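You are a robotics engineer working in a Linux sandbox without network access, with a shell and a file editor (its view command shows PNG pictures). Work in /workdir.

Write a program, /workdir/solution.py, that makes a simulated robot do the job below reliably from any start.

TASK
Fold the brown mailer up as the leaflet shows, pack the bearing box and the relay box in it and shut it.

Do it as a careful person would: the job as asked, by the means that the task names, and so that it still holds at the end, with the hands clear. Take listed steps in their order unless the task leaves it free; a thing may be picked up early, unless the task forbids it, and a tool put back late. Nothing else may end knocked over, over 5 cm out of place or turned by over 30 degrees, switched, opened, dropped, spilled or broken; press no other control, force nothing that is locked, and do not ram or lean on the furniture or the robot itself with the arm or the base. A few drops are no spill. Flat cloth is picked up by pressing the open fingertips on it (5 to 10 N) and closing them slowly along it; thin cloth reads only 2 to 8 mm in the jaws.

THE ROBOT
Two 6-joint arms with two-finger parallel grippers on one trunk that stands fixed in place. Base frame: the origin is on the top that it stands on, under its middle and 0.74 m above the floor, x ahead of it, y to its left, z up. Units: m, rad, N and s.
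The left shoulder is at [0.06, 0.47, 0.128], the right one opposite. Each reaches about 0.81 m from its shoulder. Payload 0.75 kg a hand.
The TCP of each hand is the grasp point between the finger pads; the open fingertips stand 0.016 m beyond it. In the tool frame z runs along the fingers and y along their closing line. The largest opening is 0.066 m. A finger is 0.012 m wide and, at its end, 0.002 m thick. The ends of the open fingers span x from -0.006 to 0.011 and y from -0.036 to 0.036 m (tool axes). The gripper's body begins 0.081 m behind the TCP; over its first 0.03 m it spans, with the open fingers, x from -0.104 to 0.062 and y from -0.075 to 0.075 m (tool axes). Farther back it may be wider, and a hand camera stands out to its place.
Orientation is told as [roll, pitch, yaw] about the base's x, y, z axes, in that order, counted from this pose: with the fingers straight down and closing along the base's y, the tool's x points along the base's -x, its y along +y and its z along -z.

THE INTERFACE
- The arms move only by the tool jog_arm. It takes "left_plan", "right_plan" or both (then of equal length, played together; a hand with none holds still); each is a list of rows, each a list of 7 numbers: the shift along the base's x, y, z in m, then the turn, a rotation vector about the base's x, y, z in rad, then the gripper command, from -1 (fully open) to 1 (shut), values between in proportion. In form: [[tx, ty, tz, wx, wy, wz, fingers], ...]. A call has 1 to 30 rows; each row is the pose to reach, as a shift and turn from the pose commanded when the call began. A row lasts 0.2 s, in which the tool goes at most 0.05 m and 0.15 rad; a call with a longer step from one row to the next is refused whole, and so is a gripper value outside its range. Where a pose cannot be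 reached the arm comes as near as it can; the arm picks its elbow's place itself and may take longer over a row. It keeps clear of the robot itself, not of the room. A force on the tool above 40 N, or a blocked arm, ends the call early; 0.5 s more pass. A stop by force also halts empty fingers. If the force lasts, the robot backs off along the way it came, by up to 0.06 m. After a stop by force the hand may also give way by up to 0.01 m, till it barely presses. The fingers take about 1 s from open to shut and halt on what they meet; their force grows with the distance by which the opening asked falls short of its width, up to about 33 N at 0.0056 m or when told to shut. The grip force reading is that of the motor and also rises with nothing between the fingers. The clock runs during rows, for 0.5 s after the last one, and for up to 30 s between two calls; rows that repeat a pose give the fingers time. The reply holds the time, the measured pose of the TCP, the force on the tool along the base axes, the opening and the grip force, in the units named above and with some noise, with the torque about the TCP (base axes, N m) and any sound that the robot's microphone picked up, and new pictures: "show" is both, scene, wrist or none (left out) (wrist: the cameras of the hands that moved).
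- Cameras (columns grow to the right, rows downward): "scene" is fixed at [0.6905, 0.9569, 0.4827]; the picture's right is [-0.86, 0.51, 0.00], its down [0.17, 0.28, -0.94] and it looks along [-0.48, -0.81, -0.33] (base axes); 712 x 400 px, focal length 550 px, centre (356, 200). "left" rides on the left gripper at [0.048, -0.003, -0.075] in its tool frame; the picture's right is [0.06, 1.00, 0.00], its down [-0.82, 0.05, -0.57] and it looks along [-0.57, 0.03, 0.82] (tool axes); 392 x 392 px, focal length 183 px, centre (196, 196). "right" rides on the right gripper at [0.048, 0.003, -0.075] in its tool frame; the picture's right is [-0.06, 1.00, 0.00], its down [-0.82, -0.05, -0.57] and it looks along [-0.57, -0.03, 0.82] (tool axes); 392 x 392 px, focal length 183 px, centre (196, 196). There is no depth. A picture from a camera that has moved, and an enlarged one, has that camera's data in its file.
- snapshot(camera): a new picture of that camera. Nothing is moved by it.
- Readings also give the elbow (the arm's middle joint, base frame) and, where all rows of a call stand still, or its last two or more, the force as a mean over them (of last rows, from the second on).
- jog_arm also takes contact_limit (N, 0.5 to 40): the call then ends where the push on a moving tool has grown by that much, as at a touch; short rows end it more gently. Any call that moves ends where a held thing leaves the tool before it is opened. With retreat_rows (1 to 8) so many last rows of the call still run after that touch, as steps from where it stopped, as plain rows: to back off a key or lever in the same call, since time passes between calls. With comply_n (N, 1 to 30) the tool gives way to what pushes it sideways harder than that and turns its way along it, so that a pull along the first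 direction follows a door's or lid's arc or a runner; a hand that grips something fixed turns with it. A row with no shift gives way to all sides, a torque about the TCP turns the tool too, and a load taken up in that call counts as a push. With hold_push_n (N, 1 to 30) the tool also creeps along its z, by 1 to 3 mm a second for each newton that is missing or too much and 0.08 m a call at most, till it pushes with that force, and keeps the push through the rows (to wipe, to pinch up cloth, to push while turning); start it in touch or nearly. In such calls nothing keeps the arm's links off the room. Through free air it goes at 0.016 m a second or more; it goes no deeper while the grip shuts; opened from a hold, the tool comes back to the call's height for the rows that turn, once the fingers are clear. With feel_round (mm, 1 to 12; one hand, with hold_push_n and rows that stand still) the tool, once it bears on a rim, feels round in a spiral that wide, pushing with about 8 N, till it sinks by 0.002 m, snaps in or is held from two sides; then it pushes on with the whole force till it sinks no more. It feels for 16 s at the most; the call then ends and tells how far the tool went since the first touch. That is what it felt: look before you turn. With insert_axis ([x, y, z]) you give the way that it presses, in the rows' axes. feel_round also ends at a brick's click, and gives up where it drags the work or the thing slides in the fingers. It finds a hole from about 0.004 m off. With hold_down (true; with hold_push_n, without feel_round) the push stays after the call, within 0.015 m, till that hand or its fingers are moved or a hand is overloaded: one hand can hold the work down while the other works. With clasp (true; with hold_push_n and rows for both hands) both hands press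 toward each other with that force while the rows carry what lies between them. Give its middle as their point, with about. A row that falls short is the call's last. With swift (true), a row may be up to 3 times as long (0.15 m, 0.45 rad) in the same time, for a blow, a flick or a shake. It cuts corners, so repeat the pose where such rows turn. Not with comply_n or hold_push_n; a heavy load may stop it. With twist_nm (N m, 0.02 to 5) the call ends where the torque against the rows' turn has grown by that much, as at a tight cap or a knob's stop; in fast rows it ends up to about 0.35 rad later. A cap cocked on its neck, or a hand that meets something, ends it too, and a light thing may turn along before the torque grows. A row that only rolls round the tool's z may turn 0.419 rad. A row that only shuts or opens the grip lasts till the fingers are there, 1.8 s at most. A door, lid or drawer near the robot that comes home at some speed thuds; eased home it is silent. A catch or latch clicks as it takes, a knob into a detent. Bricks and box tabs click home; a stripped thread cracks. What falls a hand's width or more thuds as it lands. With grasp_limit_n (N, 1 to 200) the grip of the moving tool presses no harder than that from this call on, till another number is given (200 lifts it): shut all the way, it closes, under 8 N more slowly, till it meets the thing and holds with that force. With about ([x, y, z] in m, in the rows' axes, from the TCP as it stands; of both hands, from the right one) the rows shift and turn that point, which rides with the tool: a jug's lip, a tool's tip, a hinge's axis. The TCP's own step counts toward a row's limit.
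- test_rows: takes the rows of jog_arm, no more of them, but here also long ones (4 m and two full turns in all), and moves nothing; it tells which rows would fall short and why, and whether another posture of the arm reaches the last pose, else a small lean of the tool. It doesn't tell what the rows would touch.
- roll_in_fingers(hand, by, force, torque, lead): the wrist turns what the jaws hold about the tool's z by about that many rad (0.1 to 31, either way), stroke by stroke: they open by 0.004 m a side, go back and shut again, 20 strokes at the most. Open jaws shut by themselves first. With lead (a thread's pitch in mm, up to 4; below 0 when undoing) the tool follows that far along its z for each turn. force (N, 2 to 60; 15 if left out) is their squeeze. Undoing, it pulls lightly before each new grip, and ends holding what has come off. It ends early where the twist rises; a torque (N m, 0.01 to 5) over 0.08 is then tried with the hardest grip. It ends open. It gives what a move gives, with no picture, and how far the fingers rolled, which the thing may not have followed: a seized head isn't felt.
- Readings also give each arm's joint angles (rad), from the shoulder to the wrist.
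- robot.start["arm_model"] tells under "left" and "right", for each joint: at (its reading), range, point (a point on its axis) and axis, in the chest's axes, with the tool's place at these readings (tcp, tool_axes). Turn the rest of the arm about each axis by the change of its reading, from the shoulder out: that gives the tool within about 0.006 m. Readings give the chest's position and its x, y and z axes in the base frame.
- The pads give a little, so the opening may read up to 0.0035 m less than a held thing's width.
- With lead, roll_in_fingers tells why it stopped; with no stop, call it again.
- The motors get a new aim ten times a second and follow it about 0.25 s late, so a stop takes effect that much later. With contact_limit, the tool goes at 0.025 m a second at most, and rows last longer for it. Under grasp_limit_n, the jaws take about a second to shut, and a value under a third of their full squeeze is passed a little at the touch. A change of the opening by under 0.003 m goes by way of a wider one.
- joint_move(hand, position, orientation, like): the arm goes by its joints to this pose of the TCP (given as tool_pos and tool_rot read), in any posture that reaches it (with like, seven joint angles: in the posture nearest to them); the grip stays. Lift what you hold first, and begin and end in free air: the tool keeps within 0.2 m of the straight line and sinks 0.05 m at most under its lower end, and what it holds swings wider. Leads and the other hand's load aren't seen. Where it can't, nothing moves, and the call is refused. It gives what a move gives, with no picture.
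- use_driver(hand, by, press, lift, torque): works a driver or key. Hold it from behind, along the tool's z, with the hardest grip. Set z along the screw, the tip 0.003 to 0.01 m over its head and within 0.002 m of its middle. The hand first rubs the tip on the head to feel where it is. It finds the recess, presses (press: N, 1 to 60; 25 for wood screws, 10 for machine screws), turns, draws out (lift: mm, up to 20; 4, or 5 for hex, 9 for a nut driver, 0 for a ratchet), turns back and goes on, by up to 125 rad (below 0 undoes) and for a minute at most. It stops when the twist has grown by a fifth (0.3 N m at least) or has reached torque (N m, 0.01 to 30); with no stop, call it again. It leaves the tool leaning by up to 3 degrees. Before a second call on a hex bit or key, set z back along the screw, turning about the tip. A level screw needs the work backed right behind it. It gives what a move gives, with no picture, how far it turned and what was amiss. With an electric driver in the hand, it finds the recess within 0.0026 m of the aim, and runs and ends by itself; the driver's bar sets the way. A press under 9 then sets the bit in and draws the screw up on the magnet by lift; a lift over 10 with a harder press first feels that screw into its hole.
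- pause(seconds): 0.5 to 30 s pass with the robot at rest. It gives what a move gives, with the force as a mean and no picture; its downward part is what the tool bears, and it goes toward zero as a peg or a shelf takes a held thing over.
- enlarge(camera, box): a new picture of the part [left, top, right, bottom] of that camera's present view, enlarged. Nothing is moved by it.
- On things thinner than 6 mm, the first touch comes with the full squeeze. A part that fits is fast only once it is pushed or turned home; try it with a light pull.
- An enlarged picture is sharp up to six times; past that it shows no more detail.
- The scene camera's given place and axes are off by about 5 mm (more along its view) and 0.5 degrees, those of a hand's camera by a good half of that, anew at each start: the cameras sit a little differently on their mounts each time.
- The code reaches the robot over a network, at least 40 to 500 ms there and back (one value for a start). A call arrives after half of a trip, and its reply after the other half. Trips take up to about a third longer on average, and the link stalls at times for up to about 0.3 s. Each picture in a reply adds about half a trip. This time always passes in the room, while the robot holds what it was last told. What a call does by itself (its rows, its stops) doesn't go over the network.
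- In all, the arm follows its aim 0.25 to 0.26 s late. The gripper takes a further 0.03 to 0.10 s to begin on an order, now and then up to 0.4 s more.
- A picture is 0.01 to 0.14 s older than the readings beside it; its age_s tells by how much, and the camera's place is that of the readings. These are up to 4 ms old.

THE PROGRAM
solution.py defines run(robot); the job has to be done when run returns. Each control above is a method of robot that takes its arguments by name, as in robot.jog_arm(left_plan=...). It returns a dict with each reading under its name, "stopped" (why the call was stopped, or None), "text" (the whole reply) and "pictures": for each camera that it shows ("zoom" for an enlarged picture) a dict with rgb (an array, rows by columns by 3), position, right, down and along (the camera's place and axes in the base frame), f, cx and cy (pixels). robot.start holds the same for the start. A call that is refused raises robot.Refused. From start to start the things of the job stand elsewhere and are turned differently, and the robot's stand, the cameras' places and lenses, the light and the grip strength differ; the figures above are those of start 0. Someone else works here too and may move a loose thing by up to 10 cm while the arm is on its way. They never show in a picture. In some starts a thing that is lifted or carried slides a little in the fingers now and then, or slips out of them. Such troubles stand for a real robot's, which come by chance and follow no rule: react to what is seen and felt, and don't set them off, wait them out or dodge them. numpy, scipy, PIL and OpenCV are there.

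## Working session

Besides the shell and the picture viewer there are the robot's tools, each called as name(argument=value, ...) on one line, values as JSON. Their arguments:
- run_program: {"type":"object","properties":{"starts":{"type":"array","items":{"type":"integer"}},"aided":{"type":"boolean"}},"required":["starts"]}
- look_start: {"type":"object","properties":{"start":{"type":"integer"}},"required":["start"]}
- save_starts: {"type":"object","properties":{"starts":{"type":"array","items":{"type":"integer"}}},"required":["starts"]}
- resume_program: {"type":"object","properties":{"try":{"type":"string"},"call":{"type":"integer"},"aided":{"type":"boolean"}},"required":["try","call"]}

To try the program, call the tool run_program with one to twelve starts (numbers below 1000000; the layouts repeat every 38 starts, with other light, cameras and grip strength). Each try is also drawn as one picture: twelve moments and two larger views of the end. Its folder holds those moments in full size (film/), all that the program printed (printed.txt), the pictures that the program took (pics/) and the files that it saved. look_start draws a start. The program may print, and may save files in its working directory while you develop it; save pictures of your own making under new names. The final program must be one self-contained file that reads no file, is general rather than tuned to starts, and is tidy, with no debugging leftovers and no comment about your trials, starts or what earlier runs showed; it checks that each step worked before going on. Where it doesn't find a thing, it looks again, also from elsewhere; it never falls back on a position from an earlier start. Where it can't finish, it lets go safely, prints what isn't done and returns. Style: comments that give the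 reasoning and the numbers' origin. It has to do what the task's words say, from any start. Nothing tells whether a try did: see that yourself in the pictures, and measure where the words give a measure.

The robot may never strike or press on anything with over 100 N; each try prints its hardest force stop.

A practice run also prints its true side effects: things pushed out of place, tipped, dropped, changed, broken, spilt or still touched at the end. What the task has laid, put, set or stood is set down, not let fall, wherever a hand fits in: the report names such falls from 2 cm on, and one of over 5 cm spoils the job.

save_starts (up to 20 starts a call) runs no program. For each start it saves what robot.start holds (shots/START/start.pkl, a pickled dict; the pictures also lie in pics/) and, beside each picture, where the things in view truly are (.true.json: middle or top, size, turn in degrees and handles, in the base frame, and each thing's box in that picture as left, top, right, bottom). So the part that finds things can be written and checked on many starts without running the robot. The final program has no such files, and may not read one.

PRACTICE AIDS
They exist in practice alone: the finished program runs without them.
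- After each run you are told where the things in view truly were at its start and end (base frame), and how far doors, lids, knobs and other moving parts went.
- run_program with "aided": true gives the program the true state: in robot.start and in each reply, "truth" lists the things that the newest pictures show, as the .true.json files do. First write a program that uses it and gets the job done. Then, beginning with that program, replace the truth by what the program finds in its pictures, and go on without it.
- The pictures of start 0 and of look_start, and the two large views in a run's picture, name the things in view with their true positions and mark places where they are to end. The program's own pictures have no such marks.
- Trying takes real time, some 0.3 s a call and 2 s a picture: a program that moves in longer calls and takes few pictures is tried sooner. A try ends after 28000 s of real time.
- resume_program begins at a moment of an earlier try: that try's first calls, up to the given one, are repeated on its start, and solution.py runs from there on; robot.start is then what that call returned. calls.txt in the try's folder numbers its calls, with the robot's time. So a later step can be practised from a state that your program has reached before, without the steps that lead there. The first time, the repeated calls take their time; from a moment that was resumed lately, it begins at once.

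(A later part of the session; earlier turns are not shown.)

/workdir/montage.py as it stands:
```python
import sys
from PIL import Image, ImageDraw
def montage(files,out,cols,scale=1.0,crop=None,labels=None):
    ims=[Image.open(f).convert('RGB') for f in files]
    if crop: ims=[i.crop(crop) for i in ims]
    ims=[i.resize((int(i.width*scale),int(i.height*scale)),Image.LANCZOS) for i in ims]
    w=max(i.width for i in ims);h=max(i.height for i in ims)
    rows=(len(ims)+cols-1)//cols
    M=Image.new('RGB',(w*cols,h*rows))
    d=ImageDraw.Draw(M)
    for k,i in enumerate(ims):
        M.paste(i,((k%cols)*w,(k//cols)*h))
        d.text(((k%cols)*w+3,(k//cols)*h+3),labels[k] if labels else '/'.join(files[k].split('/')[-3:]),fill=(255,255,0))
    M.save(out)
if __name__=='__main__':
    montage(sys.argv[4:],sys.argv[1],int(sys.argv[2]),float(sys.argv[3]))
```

View /tmp/m.png

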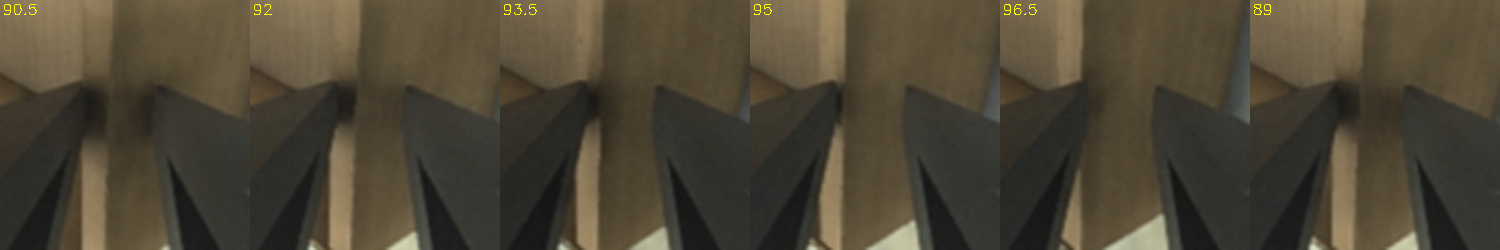

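```bash
cd /workdir && ls && wc -l src/*.py solution.py && cat src/p4_job.py
```

```text
__pycache__
dev
mk.sh
mkd.sh
mkp.sh
mks.sh
mkw.sh
montage.py
ortho.py
pics
runs
shots
show.sh
solution.py
src
src_067
src_074
start0
   217 src/p1_geo.py
   300 src/p2_see.py
   371 src/p3_move.py
   920 src/p4_job.py
  1808 solution.py
  3616 total


# ------------------------------------------------------------------- the job

class Crease(namedtuple("Crease", "panel x y along_x along_y length")):
    """A point on a crease of the flat blank, the way out to the panel's edge, and how far that is."""

    def goal(self, out, z, lean, gap, finger, push_out=0, push_up=0):
        x, y = self.along_x, self.along_y
        return Goal(self.x + out * x, self.y + out * y, z, 90 * x, lean * x, lean * y, gap, finger,
                    (push_out * x, push_out * y, push_up))


FRONT = Crease("front", 45, -54, 0, -1, 59.5)
BACK_EAR = Crease("back ear", 90, 79, 1, 0, 50.8)
INNER = Crease("inner", 159.1, 0, 1, 0, 58.4)
WALL_TOP = Goal(90.5, -8, 62, 90, 44, 0, 12, -1)    # one fingertip on a side wall, one outside it
PIVOT = (0, 52, 0)              # middle of the smallest circle round the flat blank
BERTH = 33                      # each box's place, to either side of the tray's middle
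CLEAR_OF_MAST = 327             # the flap ends 277 mm behind the middle, the mast's foot 40 mm ahead
KEEP_OUT = 116                  # the robot lets no fingertip nearer to a shoulder's axis
PICK_SPOT = (240, 20)           # beside the tray, where a hand can turn freely


def part_way(start, end, share):
    """A pose of the blank between two others, turning about its pivot."""
    yaw = yaw_of(start) + share * wrap(yaw_of(end) - yaw_of(start))
    pivot = carry(start, PIVOT) * (1 - share) + carry(end, PIVOT) * share
    return on_table(*(pivot - carry(on_table(0, 0, yaw), PIVOT))[:2], yaw)


def front_grip(angle, gap, x, height, out=0, **more):
    """Jaws astride the front wall when that is folded by angle."""
    y, z = -54 - height * cos(angle), HALF_CARD + height * sin(angle)
    return Goal(x, y, z, 0, out, angle - 90, gap, **more)


def ear_grip(angle, gap, above=0, **more):
    """Jaws on the back ear when the back wall is raised by angle.

    The hand has room to turn along for 80 degrees; for the rest the ear pivots between the pads.
    """
    back = max(50 - angle, -30)
    y = 54 + 36 * cos(angle) - 26 * sin(angle) + above * sin(back)
    z = HALF_CARD + 36 * sin(angle) + 26 * cos(angle) + above * cos(back)
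    return Goal(90, y, z, 90, 0, back, gap, **more)


class Job(Rig):
    """The steps. Each checks its result in new pictures and tries again a few times."""

    def __init__(self, robot):
        super().__init__(robot)
        self.seen = {}              # for each small box, the hand on its side and its last place
        self.holder = None          # the hand that holds the tray by a wall's top
        self.first_x = None         # how far ahead the blank was found

    @property
    def safe_x(self):
        """The table may end 120 mm past the blank's middle; this keeps the whole floor on it."""
        return min(BENCH[0, 3], self.first_x + 60)

    def moved(self, arm, goal, frame):
        """A goal for a mailer that lay at frame, told in the present mailer's frame."""
        return arm.goal_of(arm.pose_of(goal, frame), self.mailer.frame, **goal._asdict())

    # ---- the small boxes

    @staticmethod
    def on_box(arm, item, place):
        """Shut fingertips on a box on the table, the gripper's long side away from the lid."""
        mirror = (arm.side, 1, 1)
        away = lifted(place - arm.points[0, :2]) @ BENCH[:3, :3] * mirror
        # Near the shoulder the hand leans away from it, or the gripper would meet the arm's base.
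        lean = np.clip((260 - norm(away)) / 3, 0, 42)
        off_middle = max(lean / 4, KEEP_OUT - norm(away))
        x, y, _ = carry(inverse(BENCH), lifted(place)) * mirror + off_middle * unit(away)
        x += np.clip(130 - x, 0, 12)            # the fingers widen upward and must clear the tray's wall
        spin = -90 if y > 60 else 90
        if norm(away) < KEEP_OUT + OPEN / 2:    # only jaws that close along the base's rim fit here
            spin = np.degrees(np.arctan2(-away[1], -away[0]))
        return Goal(x, y, item.size[2] + 2, spin, *(lean * unit(away))[:2], 0)

    def sight(self, arm, item, goal):
        """Look for a box from this goal. The hand goes there high up and wide of the lid."""
        def zone(spots):
            return (abs(spots - (170, 300 * arm.side)) < (290, 220)).all(-1)

        last, way = self.here(arm, BENCH), []
        if norm((goal.place - last.place)[:2]) > 40 or abs(goal.spin - last.spin) > 30:
            way = [last.but(z=max(last.z, 100))] + [g.but(x=max(g.x, 230), z=125) for g in (last, goal)]
        self.go({arm: way + [goal]}, 150, dwell=1, trim=0.7, frame=BENCH)
        return find_item(self.hand_view(arm), item, zone)

    def find(self, item):
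        """Spot a box from afar, then measure it from close above, where the hand stays."""
        first, place = self.seen[item]
        lookouts = (Goal(230, -20, 130, -90, -12), Goal(230, 100, 130, -90, -15),
                    Goal(250, -110, 150, -90, -15), Goal(210, 20, 150))
        for arm in (first, self.other(first)):
            for lookout in (None, *lookouts):
                if lookout:
                    found = self.sight(arm, item, lookout)
                    place = found and found.place
                # Card right beside a box blurs its outline: then a place seen twice has to do.
                for misfit, surprise in ((SHARP, 30), (SHARP, 30), (SHARP, 30), (10, 4)):
                    if place is not None:
                        top = self.on_box(arm, item, place)
                        found = self.sight(arm, item, top.by(z=45 if top.x > 145 else 65, gap=OPEN))
                        if found and norm(found.place - arm.points[0, :2]) < KEEP_OUT - 36:  # half a diagonal
                            raise Failed("the %s lies out of reach at an arm's base" % item.name)
                        if found and found.misfit < misfit and norm(found.place - place) < surprise:
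                            self.seen[item] = arm, found.place
                            return arm, found
                        place = found and found.place
                place = None
        raise Failed("the %s was not found" % item.name)

    def slide(self, arm, route, frame):
        """Slide a box under a fingertip: the pad grips its top better than the ground does."""
        self.press({arm: route[0]}, (0, 0, -9), frame)
        for start, end in zip(route, route[1:]):
            drag = 3 * unit(end.place - start.place) - 9 * Z_AXIS
            self.go({arm: [start.toward(end, share).but(spin=route[0].spin, push=drag)
                           for share in (0.2, 1)]}, 60, dwell=1, frame=frame)
        self.lift([arm], 40, frame)

    def shift(self, arm, item, places):
        """Slide a box along places; one that lies at the arm's base is only drawn away from it."""
        away = places[0] - arm.points[0, :2]
        if norm(away) < KEEP_OUT + OPEN / 2:
            places = [places[0], arm.points[0, :2] + 175 * unit(away)]
        self.slide(arm, [self.on_box(arm, item, place) for place in places], BENCH)
        self.seen[item] = arm, places[-1]

    def clear_way(self, target):
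        """Slide aside any box that lies where the blank or the fingers will pass."""
        frames = [part_way(self.mailer.frame, target, share) for share in np.linspace(0, 1, 30)]
        frames += [on_table(x, 0, 90) for x in np.linspace(min(200, target[0, 3]), 335, 8)]
        free = np.ones((1200, 1200), np.uint8)      # mm, with the base's origin in the middle
        for frame in frames:
            for outline in Mailer(frame).outlines():
                cv2.fillPoly(free, [np.int32(outline[:, 1::-1] + 600)], 0)
        room = cv2.distanceTransform(free, cv2.DIST_L2, 5)
        for item, side in zip(ITEMS, (-1, 1)):
            self.seen[item] = self.left if side * self.mailer.frame[1, 0] > 0 else self.right, None
            for _ in range(5):
                arm, (_, place, _) = self.find(item)
                if room[tuple(np.int32(place + 600))] > 46:     # half a diagonal and 10 mm
                    break
                spots = grid(np.arange(min(place[0], self.first_x - 70), max(place[0], self.first_x + 90), 5),
                             arm.side * np.arange(170, 390, 5))
                lack = np.maximum(0, 64 - room[tuple(np.int32(spots + 600).T)])
                lack += np.maximum(0, 170 - norm(spots - arm.points[0, :2]))
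                self.shift(arm, item, [place, spots[np.argmin(norm(spots - place) + 10 * lack)]])
            else:
                raise Failed("the %s lies in the way" % item.name)
            self.go({arm: [arm.goal.but(z=110), Goal(230, 0, 125, arm.goal.spin)]}, 150, frame=BENCH)
            self.stand_back([arm])

    def pack(self):
        """Put each box in the nearer free half; one that is missed or lost is sought anew."""
        side = self.seen[ITEMS[0]][0].side
        for item, x in zip(ITEMS, (BERTH * side, -BERTH * side)):
            for _ in range(10):
                arm = self.pick(item)
                if arm:
                    placed = self.put_in(arm, item, x * arm.side)
                    if self.settle(arm, item, x * arm.side, placed):
                        break
            else:
                raise Failed("the %s is not packed" % item.name)

    @staticmethod
    def grasp(arm, item, found, spin=90):
        """Jaws across a box's width, 3 mm off its middle so that it will leave more room for the flap."""
        x, y, _ = carry(inverse(BENCH), lifted(found.place))
        spin += wrap((found.yaw - 90) * arm.side - spin, 90 if item.size[0] == item.size[1] else 180)
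        return Goal(x * arm.side - 3 * cos(spin), y - 3 * sin(spin), 3, spin)

    @staticmethod
    def holds(arm, item):
        """The pads give, so the opening reads up to 3.5 mm less than the box's width."""
        return -5 < arm.width - item.size[1] < 3

    def pick(self, item):
        """Bring a box beside the tray and grip it; gives the hand, or None."""
        arm, found = self.find(item)
        spot = carry(BENCH, (PICK_SPOT[0] * arm.side, PICK_SPOT[1], 0))[:2]
        if norm(found.place - spot) > 30:
            # A box that lies behind the lid's wing goes outward first.
            corner = [(found.place[0], spot[1])] if abs(found.place[1]) < abs(spot[1]) - 15 else []
            self.shift(arm, item, [found.place, *corner, spot])
            return None
        goal = self.grasp(arm, item, found)
        again = self.sight(arm, item, goal.by(z=40))
        if not again or again.misfit > SHARP or norm(again.place - found.place) > 15:
            return None
        goal = self.grasp(arm, item, again, goal.spin)
        self.go({arm: [goal.by(z=22), goal, goal.but(gap=0)]}, 60, dwell=3, frame=BENCH)
        if self.holds(arm, item):
            return arm
        self.go({arm: [self.here(arm, BENCH, gap=OPEN), goal.by(z=60)]}, frame=BENCH)
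        return None

    def put_in(self, arm, item, x):
        """Carry the box low, lift it just over the wall and set it down; False if it slipped out."""
        low, high = Goal(160, -5, 17, 90, gap=0), Goal(145, -5, 80, 90, gap=0)
        self.go({arm: [self.here(arm).by(z=14), low.but(x=215), low]}, trim=0.7)
        if self.holds(arm, item):
            self.go({arm: [high, high.but(x=x), high.but(x=x, y=0, z=25)]}, trim=0.7)
        return self.set_down(arm, item, x)

    def set_down(self, arm, item, x):
        """Lower the box onto the tray's floor and leave it; False if the jaws were empty by then."""
        if self.holds(arm, item):
            self.go({arm: Goal(x, 0, 5, 90, gap=0)}, 25)
        held, release = self.holds(arm, item), self.here(arm, gap=item.size[1] + 9)
        self.go({arm: release}, dwell=2)
        self.go({arm: [release.by(z=20), release.but(y=-6, z=95)]})
        return held

    def reseat(self, arm, item, found, x):
        """A box that fell into the tray lies anyhow: lift it over the other one and set it down square."""
        grip = self.grasp(arm, item, found).by(z=3, gap=item.size[1] + 12)
        self.go({arm: [grip.by(z=70), grip.by(z=22)]}, trim=0.7, frame=BENCH)
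        self.go({arm: [grip, grip.but(gap=0)]}, 60, dwell=3, frame=BENCH)
        self.go({arm: [self.here(arm).by(z=20), Goal(x, 0, 25, 90, gap=0)]})
        return self.set_down(arm, item, x)

    def settle(self, arm, item, x, placed):
        """Look into the tray and nudge the box clear of where wings and flap go; False if not there."""
        def local(spots):
            return carry(inverse(self.mailer.frame), lifted(spots))[..., :2] * (arm.side, 1)

        above, berth = Goal(x, -6, 95, 90), np.array([x, 3])
        for tries_left in range(4, -1, -1):
            self.go({arm: [arm.goal.but(z=95), above]}, dwell=1, trim=0.7)
            self.look([arm], move=False)
            found = find_item(self.views[0], item, lambda spots: (abs(local(spots)) < (88, 56)).all(-1), 3)
            if not found or not tries_left:
                break
            place = local(found.place)
            if norm(place - berth) > 7.5:
                top = Goal(*np.clip(place, (-55, -22), (55, 28)), item.size[2] + 3, 90, 0, -15, 0)
                self.hold(self.other(arm))      # or the tray would slide along
                self.slide(arm, [top, top.by(*(berth - place))], self.mailer.frame)
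                self.let_go(self.other(arm))
            elif placed:
                break
            else:
                placed = self.reseat(arm, item, found, x)
        self.go({arm: above.but(x=160, y=-30, z=130)})
        self.stand_back([arm])
        return bool(found)

    # ---- the blank

    def fetch_blank(self):
        """Lay the blank straight between the arms, where each hand reaches its own side."""
        self.first_x = self.mailer.frame[0, 3]
        # Never toward the leaflet, which stands just behind the flap.
        target = on_table(max(self.safe_x, self.first_x + 5), 0, 90)
        self.clear_way(target)
        self.square_blank(target)

    def square_blank(self, target):
        """Turn and drag the flat blank to target with two fingertips, 45 degrees a stroke."""
        solid = cv2.erode(np.uint8(CHART >= 0), np.ones((25, 25)))
        spots = lifted(np.argwhere(solid[::4, ::4])[:, ::-1] * 4 - 300)
        for _ in range(10):
            self.look(self.arms)
            start = self.mailer.frame
            angle = abs(wrap(yaw_of(start) - 90))
            if angle < 3 and norm((start - target)[:2, 3]) < 7:
                return
            frames = [part_way(start, target, share) for share in np.linspace(0, 1 / (angle // 46 + 1), 7)]
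            routes = {}
            for arm in self.arms:
                wanted = carry(frames[3], PIVOT) + (45, 125 * arm.side, 0)
< truncated lines 306-636 >
...ard
                self.go({arm: squeeze.but(z=9, push=(0, 0, -12))}, 10, dwell=4, grasp_limit_n=8)
                return True
        return False

    def seat_tabs(self, arm):
        """Press the wall's top level, which drives the tabs fully home."""
        flat = Goal(88, -25, 63, 0, 0, -15, 0)
        self.go({arm: flat.by(x=30, z=45)})
        self.press({arm: flat}, (0, 0, -20))
        self.lift([arm], 20)
        self.stand_back([arm])

    def left_side(self):
        """The right hand still clamps the back ear, which holds both the back wall and the tray."""
        self.ease_back()
        self.raise_side(self.left)
        self.look([self.left], {"back": (78, 87, 96)}, move=False)
        self.ease_back()
        self.roll_side(self.left)

    def right_side(self):
        """The finished left wall now keeps the back wall up, and the left hand holds the tray by it."""
        arm = self.right
        self.hold(self.left)
        eased = self.here(arm, push=NO_PUSH)
        self.go({arm: [eased, eased.but(gap=20), eased.by(y=-25, z=60, gap=20)]})
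        self.look([arm], {"back": (72, 84, 93)})
        self.raise_side(arm)
        self.roll_side(arm)
        self.let_go(self.left)

    def hold(self, arm):
        """Hold the tray by a wall's top, leaning well out of the lid's way.

        The second finger hangs outside the wall, so the first cannot slide into the wing's way.
        """
        goal = WALL_TOP
        self.go({arm: goal.by(x=30, z=45, out=30)})
        for lowest in (-3.5, -3.5, -7, -7):
            self.press({arm: goal}, (-4.5, 0, -21))
            # Too far in, the second finger lands on the top (8 mm high), or the first overhangs it
            # (5 mm low) and tips the tray with its pad. Too far out, the first slides down the wall.
            excess = self.here(arm).z - goal.z
            if lowest < excess < 4:
                break
            goal = goal.by(x=2.5 if excess > -7 else -2.5)
        self.holder = arm

    def check_hold(self):
        """Set the holding finger down anew if a stop took its push off, or the tray has slid or swung."""
        arm = self.holder
        if arm and not (any(arm.goal.push) and 85 < self.here(arm).x < 97 and self.lies_straight(2)):
            self.let_go(arm)
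            self.square_tray()
            self.hold(arm)
            self.look([self.other(arm)])

    def let_go(self, arm):
        self.holder = None
        self.lift([arm], 20)
        self.stand_back([arm])

    def lies_straight(self, slack):
        """A tray can only be set straight once both side walls stand; till then any pose has to do."""
        error = (self.mailer.frame[:2, 3] - (self.safe_x, 0)) * (1, 0.6)
        return (abs(yaw_of(self.mailer.frame) - 90) < 6 * slack and norm(error) < 12 * slack
                or self.mailer.angles["outer-"] < 75)

    def square_tray(self, slack=1):
        """Drag the tray straight with a fingertip on each side wall."""
        target, grip = on_table(self.safe_x, 0, 90), Goal(89.5, -8, 63, 90, 25, gap=0)
        self.look(self.arms)
        for _ in range(3):
            if self.lies_straight(slack):
                return
            self.go({arm: grip.by(x=30, z=45) for arm in self.arms})
            frames = [part_way(self.mailer.frame, target, share) for share in np.linspace(0, 1, 5)]
            self.drag({arm: [arm.goal_of(arm.pose_of(grip, frame), BENCH, gap=0, finger=0)
                             for frame in frames] for arm in self.arms}, (-3, 0, -10), target)
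            self.look(self.arms)

    # ---- the lid

    def on_lid(self, slope, x, up, inward, **more):
        """A goal that lies up the lid from its hinge and inward of its middle layer."""
        back = self.mailer.angles["back"]
        return Goal(x, 54 + 59 * cos(back) - up * cos(slope) - inward * sin(slope),
                    HALF_CARD + 59 * sin(back) + up * sin(slope) - inward * cos(slope), **more)

    def fold_wing(self, arm):
        """A wing only enters the tray if it stands at 90 or more, so it is pinched flat on the lid."""
        name = "wing" + arm.mark
        self.hold(self.other(arm))
        self.look([arm])
        for _ in range(5):
            self.check_hold()
            if self.mailer.angles[name] < 35:
                self.crease_wing(arm, self.mailer.angles[name])
                likely = 54
            else:
                likely = 96 if self.pinch_wing(arm) else 66
            lid = self.mailer.angles["lid"]
            angles = self.look([arm], {"lid": (lid - 15, lid, lid + 15), name: (-9, likely, 111)})
            if angles[name] > 88 and likely > 90:
                return
        raise Failed("a lid wing does not stand square")

    def crease_wing(self, arm, angle):
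        """Swing the wing to 100 degrees; at the 50 that stay, the jaws span wing and lid."""
        slope, lean = self.mailer.lid_slope, 28

        def at(a, gap, above=0):
            reach = 32 + above * sin(lean)
            axes = Rotation.from_euler("XZY", [90 - slope, -a, lean], True).as_matrix()
            return self.on_lid(slope, 82.3 + reach * cos(a), 70 + above * cos(lean), reach * sin(a),
                               gap=gap, **leaning(axes))

        self.go({arm: [at(angle, 36, 45).by(x=40, y=-30), at(angle, 36, 45)]}, trim=0.7)
        self.go({arm: [at(angle, 36), at(angle, 0)]}, dwell=2)
        self.go({arm: [at(a, 0) for a in np.linspace(angle, 100, 11)]}, dwell=12)
        self.go({arm: [at(a, 0) for a in range(90, 49, -10)] + [at(50, 24), at(50, 24, 50)]})

    def pinch_wing(self, arm):
        """One finger sweeps the wing over while the other passes behind the lid; True if pinched flat."""
        slope = self.mailer.lid_slope

        def at(x, out, gap=42, inward=-5):
            return self.on_lid(slope, x, 70, inward, out=out, back=slope - 90, gap=gap, finger=-1)

        # At more than 40 degrees the hand would line up with the forearm, where the wrist flips.
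        self.go({arm: [Goal(160, 20, 130, out=10, gap=44), at(135, 12)]}, trim=0.7)
        self.go({arm: [at(110, 20), at(85, 30), at(62, 37, 36), at(48, 40, 26)]}, 25)
        self.go({arm: at(50, 40, 0, 1.5)}, dwell=8)
        flat = arm.width < 12       # two layers of card and the wedge between them
        self.go({arm: [at(52, 40), at(85, 30), at(135, 12), Goal(160, 30, 130, out=10, gap=44)]}, 75)
        return flat

    def fold_wings(self):
        self.fold_wing(self.right)
        self.let_go(self.left)
        self.look(self.arms)
        self.fold_wing(self.left)

    def fold_flap(self):
        """Leave the flap at only about 50 degrees: its spring is what keeps the lid shut."""
        arm = self.left
        for _ in range(3):
            self.check_hold()
            start, angle = self.mailer.lid_slope, self.mailer.angles["flap"]

            def at(a, gap, reach=36):
                slope = start + 0.15 * (a - angle)
                return self.on_lid(slope, 35, 105 + reach * cos(a), reach * sin(a),
                                   out=25, back=slope - a - 90, gap=gap)

            self.go({arm: [at(angle, 36, 80).by(x=120, y=-30), at(angle, 36, 80)]}, trim=0.7)
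            self.go({arm: [at(angle, 36), at(angle, 0)]}, dwell=2)
            self.go({arm: [at(a, 0) for a in np.linspace(angle, 110, 12)]}, dwell=20)
            self.go({arm: [at(a, 0) for a in range(100, 59, -10)]
                     + [at(60, 24), at(60, 24, 80), at(60, 24, 80).by(x=130, y=-20)]})
            lid = self.mailer.angles["lid"]
            if self.look([arm], {"lid": (lid - 21, lid, lid + 21), "flap": (-9, 57, 81)})["flap"] > 42:
                return
        raise Failed("the tuck flap is not folded")

    def lower_lid(self):
        """Bring the lid down so that the wings enter; held there, it stays half shut."""
        arm = self.left

        def at(slope, inward=-4, push=0):
            return self.on_lid(slope, 25, 93, inward, out=15, back=np.interp(slope, [40, 100], [0, 12]),
                               gap=0, push=(0, -push * sin(slope), -push * cos(slope)))

        for _ in range(3):
            self.check_hold()
            start = self.mailer.lid_slope
            self.go({arm: [at(start, -30).by(x=125), at(start, -26)]}, trim=0.7)
            for end in (65, 55, 15):    # the wings' edges pass the walls' tops between 65 and 55 degrees
                self.go({arm: [at(slope, push=1.5) for slope in np.linspace(start, end, 6)]}, 40)
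                start = end
                if self.here(arm).y > arm.goal.y + 11:
                    break       # a wing rests on a wall
            else:
                self.wait(10)
            self.go({arm: [at(start + 15), at(start + 35), at(start + 40, -20)]}, 50)
            self.go({arm: arm.goal.by(x=110)})
            self.look([arm], {"back": (81, 90, 93), "lid": (-9, 45, 75), "flap": (30, 51, 81)})
            if self.mailer.lid_slope < 56:
                return
        raise Failed("a wing does not enter the tray")

    def tuck(self):
        """The front fingertip bends the flap in behind the wall, the rear one takes over on the lid.

        The flap's edge passes the front wall when the lid is 30 degrees open, and
        has to be bent to over 100 degrees by then.
        """
        arm = self.left

        def on_flap(slope, angle, above=0, push=0):
            return self.on_lid(slope, 25, 105 + 32 * cos(angle) + (2 + above) * sin(angle),
                               32 * sin(angle) - (2 + above) * cos(angle), out=12, back=-38, gap=42, finger=1,
                               push=(0, push * sin(angle - slope), -push * cos(angle - slope)))

        def on_top(slope, back, gap, push):
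            return self.on_lid(slope, 25, 74, -2, out=12, back=back, gap=gap, finger=-1, push=(0, 0, -push))

        for most, slip in ((114, 11.5), (116, 13), (118, 15), (122, 20)):
            self.check_hold()
            slope, angle = self.mailer.lid_slope, self.mailer.angles["flap"]
            self.go({arm: [on_flap(slope, angle, 40).by(x=110), on_flap(slope, angle, 30),
                           on_flap(slope, angle, 12)]}, trim=0.7)
            self.go({arm: [on_flap(slope + (37 - slope) * share ** 0.5, angle + (most - angle) * share,
                                   push=4 * share) for share in np.linspace(0, 1, 6)]
                     + [on_flap(s, most - (37 - s) / 2, push=3.3) for s in (30, 21)]}, 20, dwell=1)
            # The push takes the finger 7 mm past its goal; if it is more, the tray gave way, not the flap.
            if self.here(arm).y < arm.goal.y + slip:
                self.go({arm: [on_top(20, -36, 46, 2), on_top(19, -30, 60, 2)]}, 10, dwell=2)
                self.go({arm: [on_top(18, 0, 60, 2), on_top(10, 8, 40, 3), on_top(0, 8, 40, 8)]},
                        20, dwell=15)
                self.lift([arm], 90)
            else:
                self.go({arm: [on_flap(30, 90, 10), on_flap(slope, angle, 30)]}, 40)
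                self.go({arm: arm.goal.by(x=110)})
            self.look([arm], {"front": (81, 84, 93), "back": (81, 84, 93), "lid": (-9, 96, 102),
                              "flap": (-9, 84, 99)}, wary=True)
            if self.mailer.lid_slope < 22:
                self.mailer = self.mailer.folded({"flap": 84})      # out of sight now
                self.let_go(self.right)
                return
        raise Failed("the flap is not tucked in")

    def press_shut(self):
        """Press the lid home, then stand front and back wall upright, which tightens the flap."""
        self.square_tray(2)
        for force in (10, 13):
            if self.mailer.lid_slope > 0:
                on_lid = Goal(20, -15, 61, 90, 28, gap=0)
                self.go({self.left: on_lid.but(z=115)}, trim=0.7)
                self.press({self.left: on_lid}, (0, 0, -2 * force))
                self.lift([self.left])
            self.squeeze_walls(force)
            angles = self.look(self.arms, {"front": (81, 90, 93), "back": (81, 87, 93), "lid": (30, 93, 102)})
            if self.mailer.lid_slope < 2.5 and min(angles["front"], angles["back"]) > 85:
                return
        if self.mailer.lid_slope > 4:
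            raise Failed("the lid does not stay shut")

    def squeeze_walls(self, force):
        """Push on front and back wall along one line, so that the mailer neither slides nor turns."""
        ways = {self.right: 1, self.left: -1}
        # The leaning fingers touch about 6 mm outward of their tips.
        touch = {self.right: Goal(-6, -60, 45, 90, 28, -30, 0), self.left: Goal(-6, 65, 45, 0, 28, 5, 0)}

        def both(*stages):
            return {arm: [goal.by(y=-ways[arm] * off, z=up, push=(0, ways[arm] * push, 0))
                          for off, up, push in stages] for arm, goal in touch.items()}

        ramp = [(0, 0, force * share) for share in np.linspace(0, 1, 7)]
        self.go(both((18, 55, 0)), trim=0.7)
        self.go(both((18, 0, 0)), trim=0.5)
        self.go(both(*ramp), 25, dwell=15)
        self.go(both(*ramp[::-1], (20, 0, 0)), 25)
        self.go(both((20, 55, 0)))

    def withdraw(self):
        """Let go of everything and take the hands up and away."""
        self.stops = 0
        eased = {arm: self.here(arm, BENCH, push=NO_PUSH) for arm in self.arms}
        self.go({arm: [goal, goal.but(gap=min(OPEN, arm.width + 20))] for arm, goal in eased.items()},
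                frame=BENCH, grasp_limit_n=200)
        self.go({arm: [arm.goal.but(z=max(arm.goal.z, 130)), HOME.by(x=20, z=40)] for arm in self.arms},
                frame=BENCH)

    def steps(self):
        return [
            ("find the blank", self.calibrate),
            ("bring it between the arms", self.fetch_blank),
            ("fold the front wall", self.fold_front),
            ("fold the left ears", lambda: self.fold_ears(self.left)),
            ("fold the right ears", lambda: self.fold_ears(self.right)),
            ("raise the back wall", self.raise_back),
            ("roll the left side wall", self.left_side),
            ("roll the right side wall", self.right_side),
            ("set the tray straight", self.square_tray),
            ("pack the boxes", self.pack),
            ("fold the wings", self.fold_wings),
            ("fold the tuck flap", self.fold_flap),
            ("lower the lid", self.lower_lid),
            ("tuck the flap in", self.tuck),
            ("press the mailer shut", self.press_shut),
        ]


def run(robot):
    job = Job(robot)
    steps = job.steps()
    try:
        while steps:
            job.stops = 0
            steps[0][1]()
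            steps.pop(0)
        print("The mailer is folded, packed and shut.")
    except Exception as trouble:    # whatever went wrong, the hands must still let go
        print("Stopped: %s. Not done: %s." % (trouble, "; ".join(name for name, _ in steps)))
    try:
        job.withdraw()
    except robot.Refused as trouble:
        print("The hands could not be taken away: %s" % trouble)
```

```bash
cd /workdir && cat dev/inside.py && python3 dev/inside.py 128; diff dev/sol_128.py solution.py
```

```text
"""For each try: the last hand-camera picture that shows both a blue and a yellow patch."""
import sys,glob,cv2,numpy as np
sys.path.insert(0,'/workdir')
from montage import montage
out=[]
for d in sorted(glob.glob('/workdir/runs/%s_start*'%sys.argv[1])):
    fs=sorted(glob.glob(d+'/pics/*_left.png')+glob.glob(d+'/pics/*_right.png'))
    fs=fs[int(len(fs)*.55):]
    best=[]
    for f in fs:
        h=cv2.cvtColor(cv2.imread(f),cv2.COLOR_BGR2HSV)
        b=((h[...,0]>100)&(h[...,0]<125)&(h[...,1]>110)&(h[...,2]>40))
        y=((h[...,0]>21)&(h[...,0]<35)&(h[...,1]>150)&(h[...,2]>110))
        best.append((min(b.sum(),y.sum()),f))
    ok=[f for s,f in best if s>60]
    out.append(ok[-1] if ok else max(best)[1])
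montage(out,'/tmp/inside.png',4,1.0)
print(out)
['/workdir/runs/128_start15200/pics/446_left.png', '/workdir/runs/128_start15201/pics/430_left.png', '/workdir/runs/128_start15203/pics/444_left.png', '/workdir/runs/128_start15206/pics/456_left.png', '/workdir/runs/128_start15207/pics/437_left.png', '/workdir/runs/128_start15209/pics/480_left.png', '/workdir/runs/128_start15210/pics/452_left.png', '/workdir/runs/128_start15212/pics/435_left.png', '/workdir/runs/128_start15213/pics/461_left.png', '/workdir/runs/128_start15214/pics/503_left.png', '/workdir/runs/128_start15215/pics/228_left.png', '/workdir/runs/128_start15217/pics/447_left.png']
1457,1458c1457,1458
<         # Unlocked, all three creases spring back to about half.
<         sprung = dict(zip(wall, ((36, 52, 93), (39, 51, 93), (39, 51, 99))))
---
>         # Unlocked, all three creases spring back to about half of what they were bent by.
>         sprung = dict(zip(wall, ((36, 52, 93), (3, 51, 93), (12, 51, 99))))
1538c1538
<         for _ in range(3):
---
>         for lowest in (-3.5, -3.5, -7, -7):
1540c1540,1541
<             # If the second finger has landed on the top, the first stands 8 mm too high.
---
>             # Too far in, the second finger lands on the top (8 mm high), or the first overhangs it
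>             # (5 mm low) and tips the tray with its pad. Too far out, the first slides down the wall.
1542c1543
<             if -7 < excess < 4:
---
>             if lowest < excess < 4:
1544c1545
<             goal = goal.by(x=np.sign(excess) * 2.5)
---
>             goal = goal.by(x=2.5 if excess > -7 else -2.5)
1548c1549
<         """Set the holding finger down anew if the tray has slid from under it, or has swung round."""
---
>         """Set the holding finger down anew if a stop took its push off, or the tray has slid or swung."""
1550c1551
<         if arm and not (85 < self.here(arm).x < 97 and self.lies_straight(2)):
---
>         if arm and not (any(arm.goal.push) and 85 < self.here(arm).x < 97 and self.lies_straight(2)):
```

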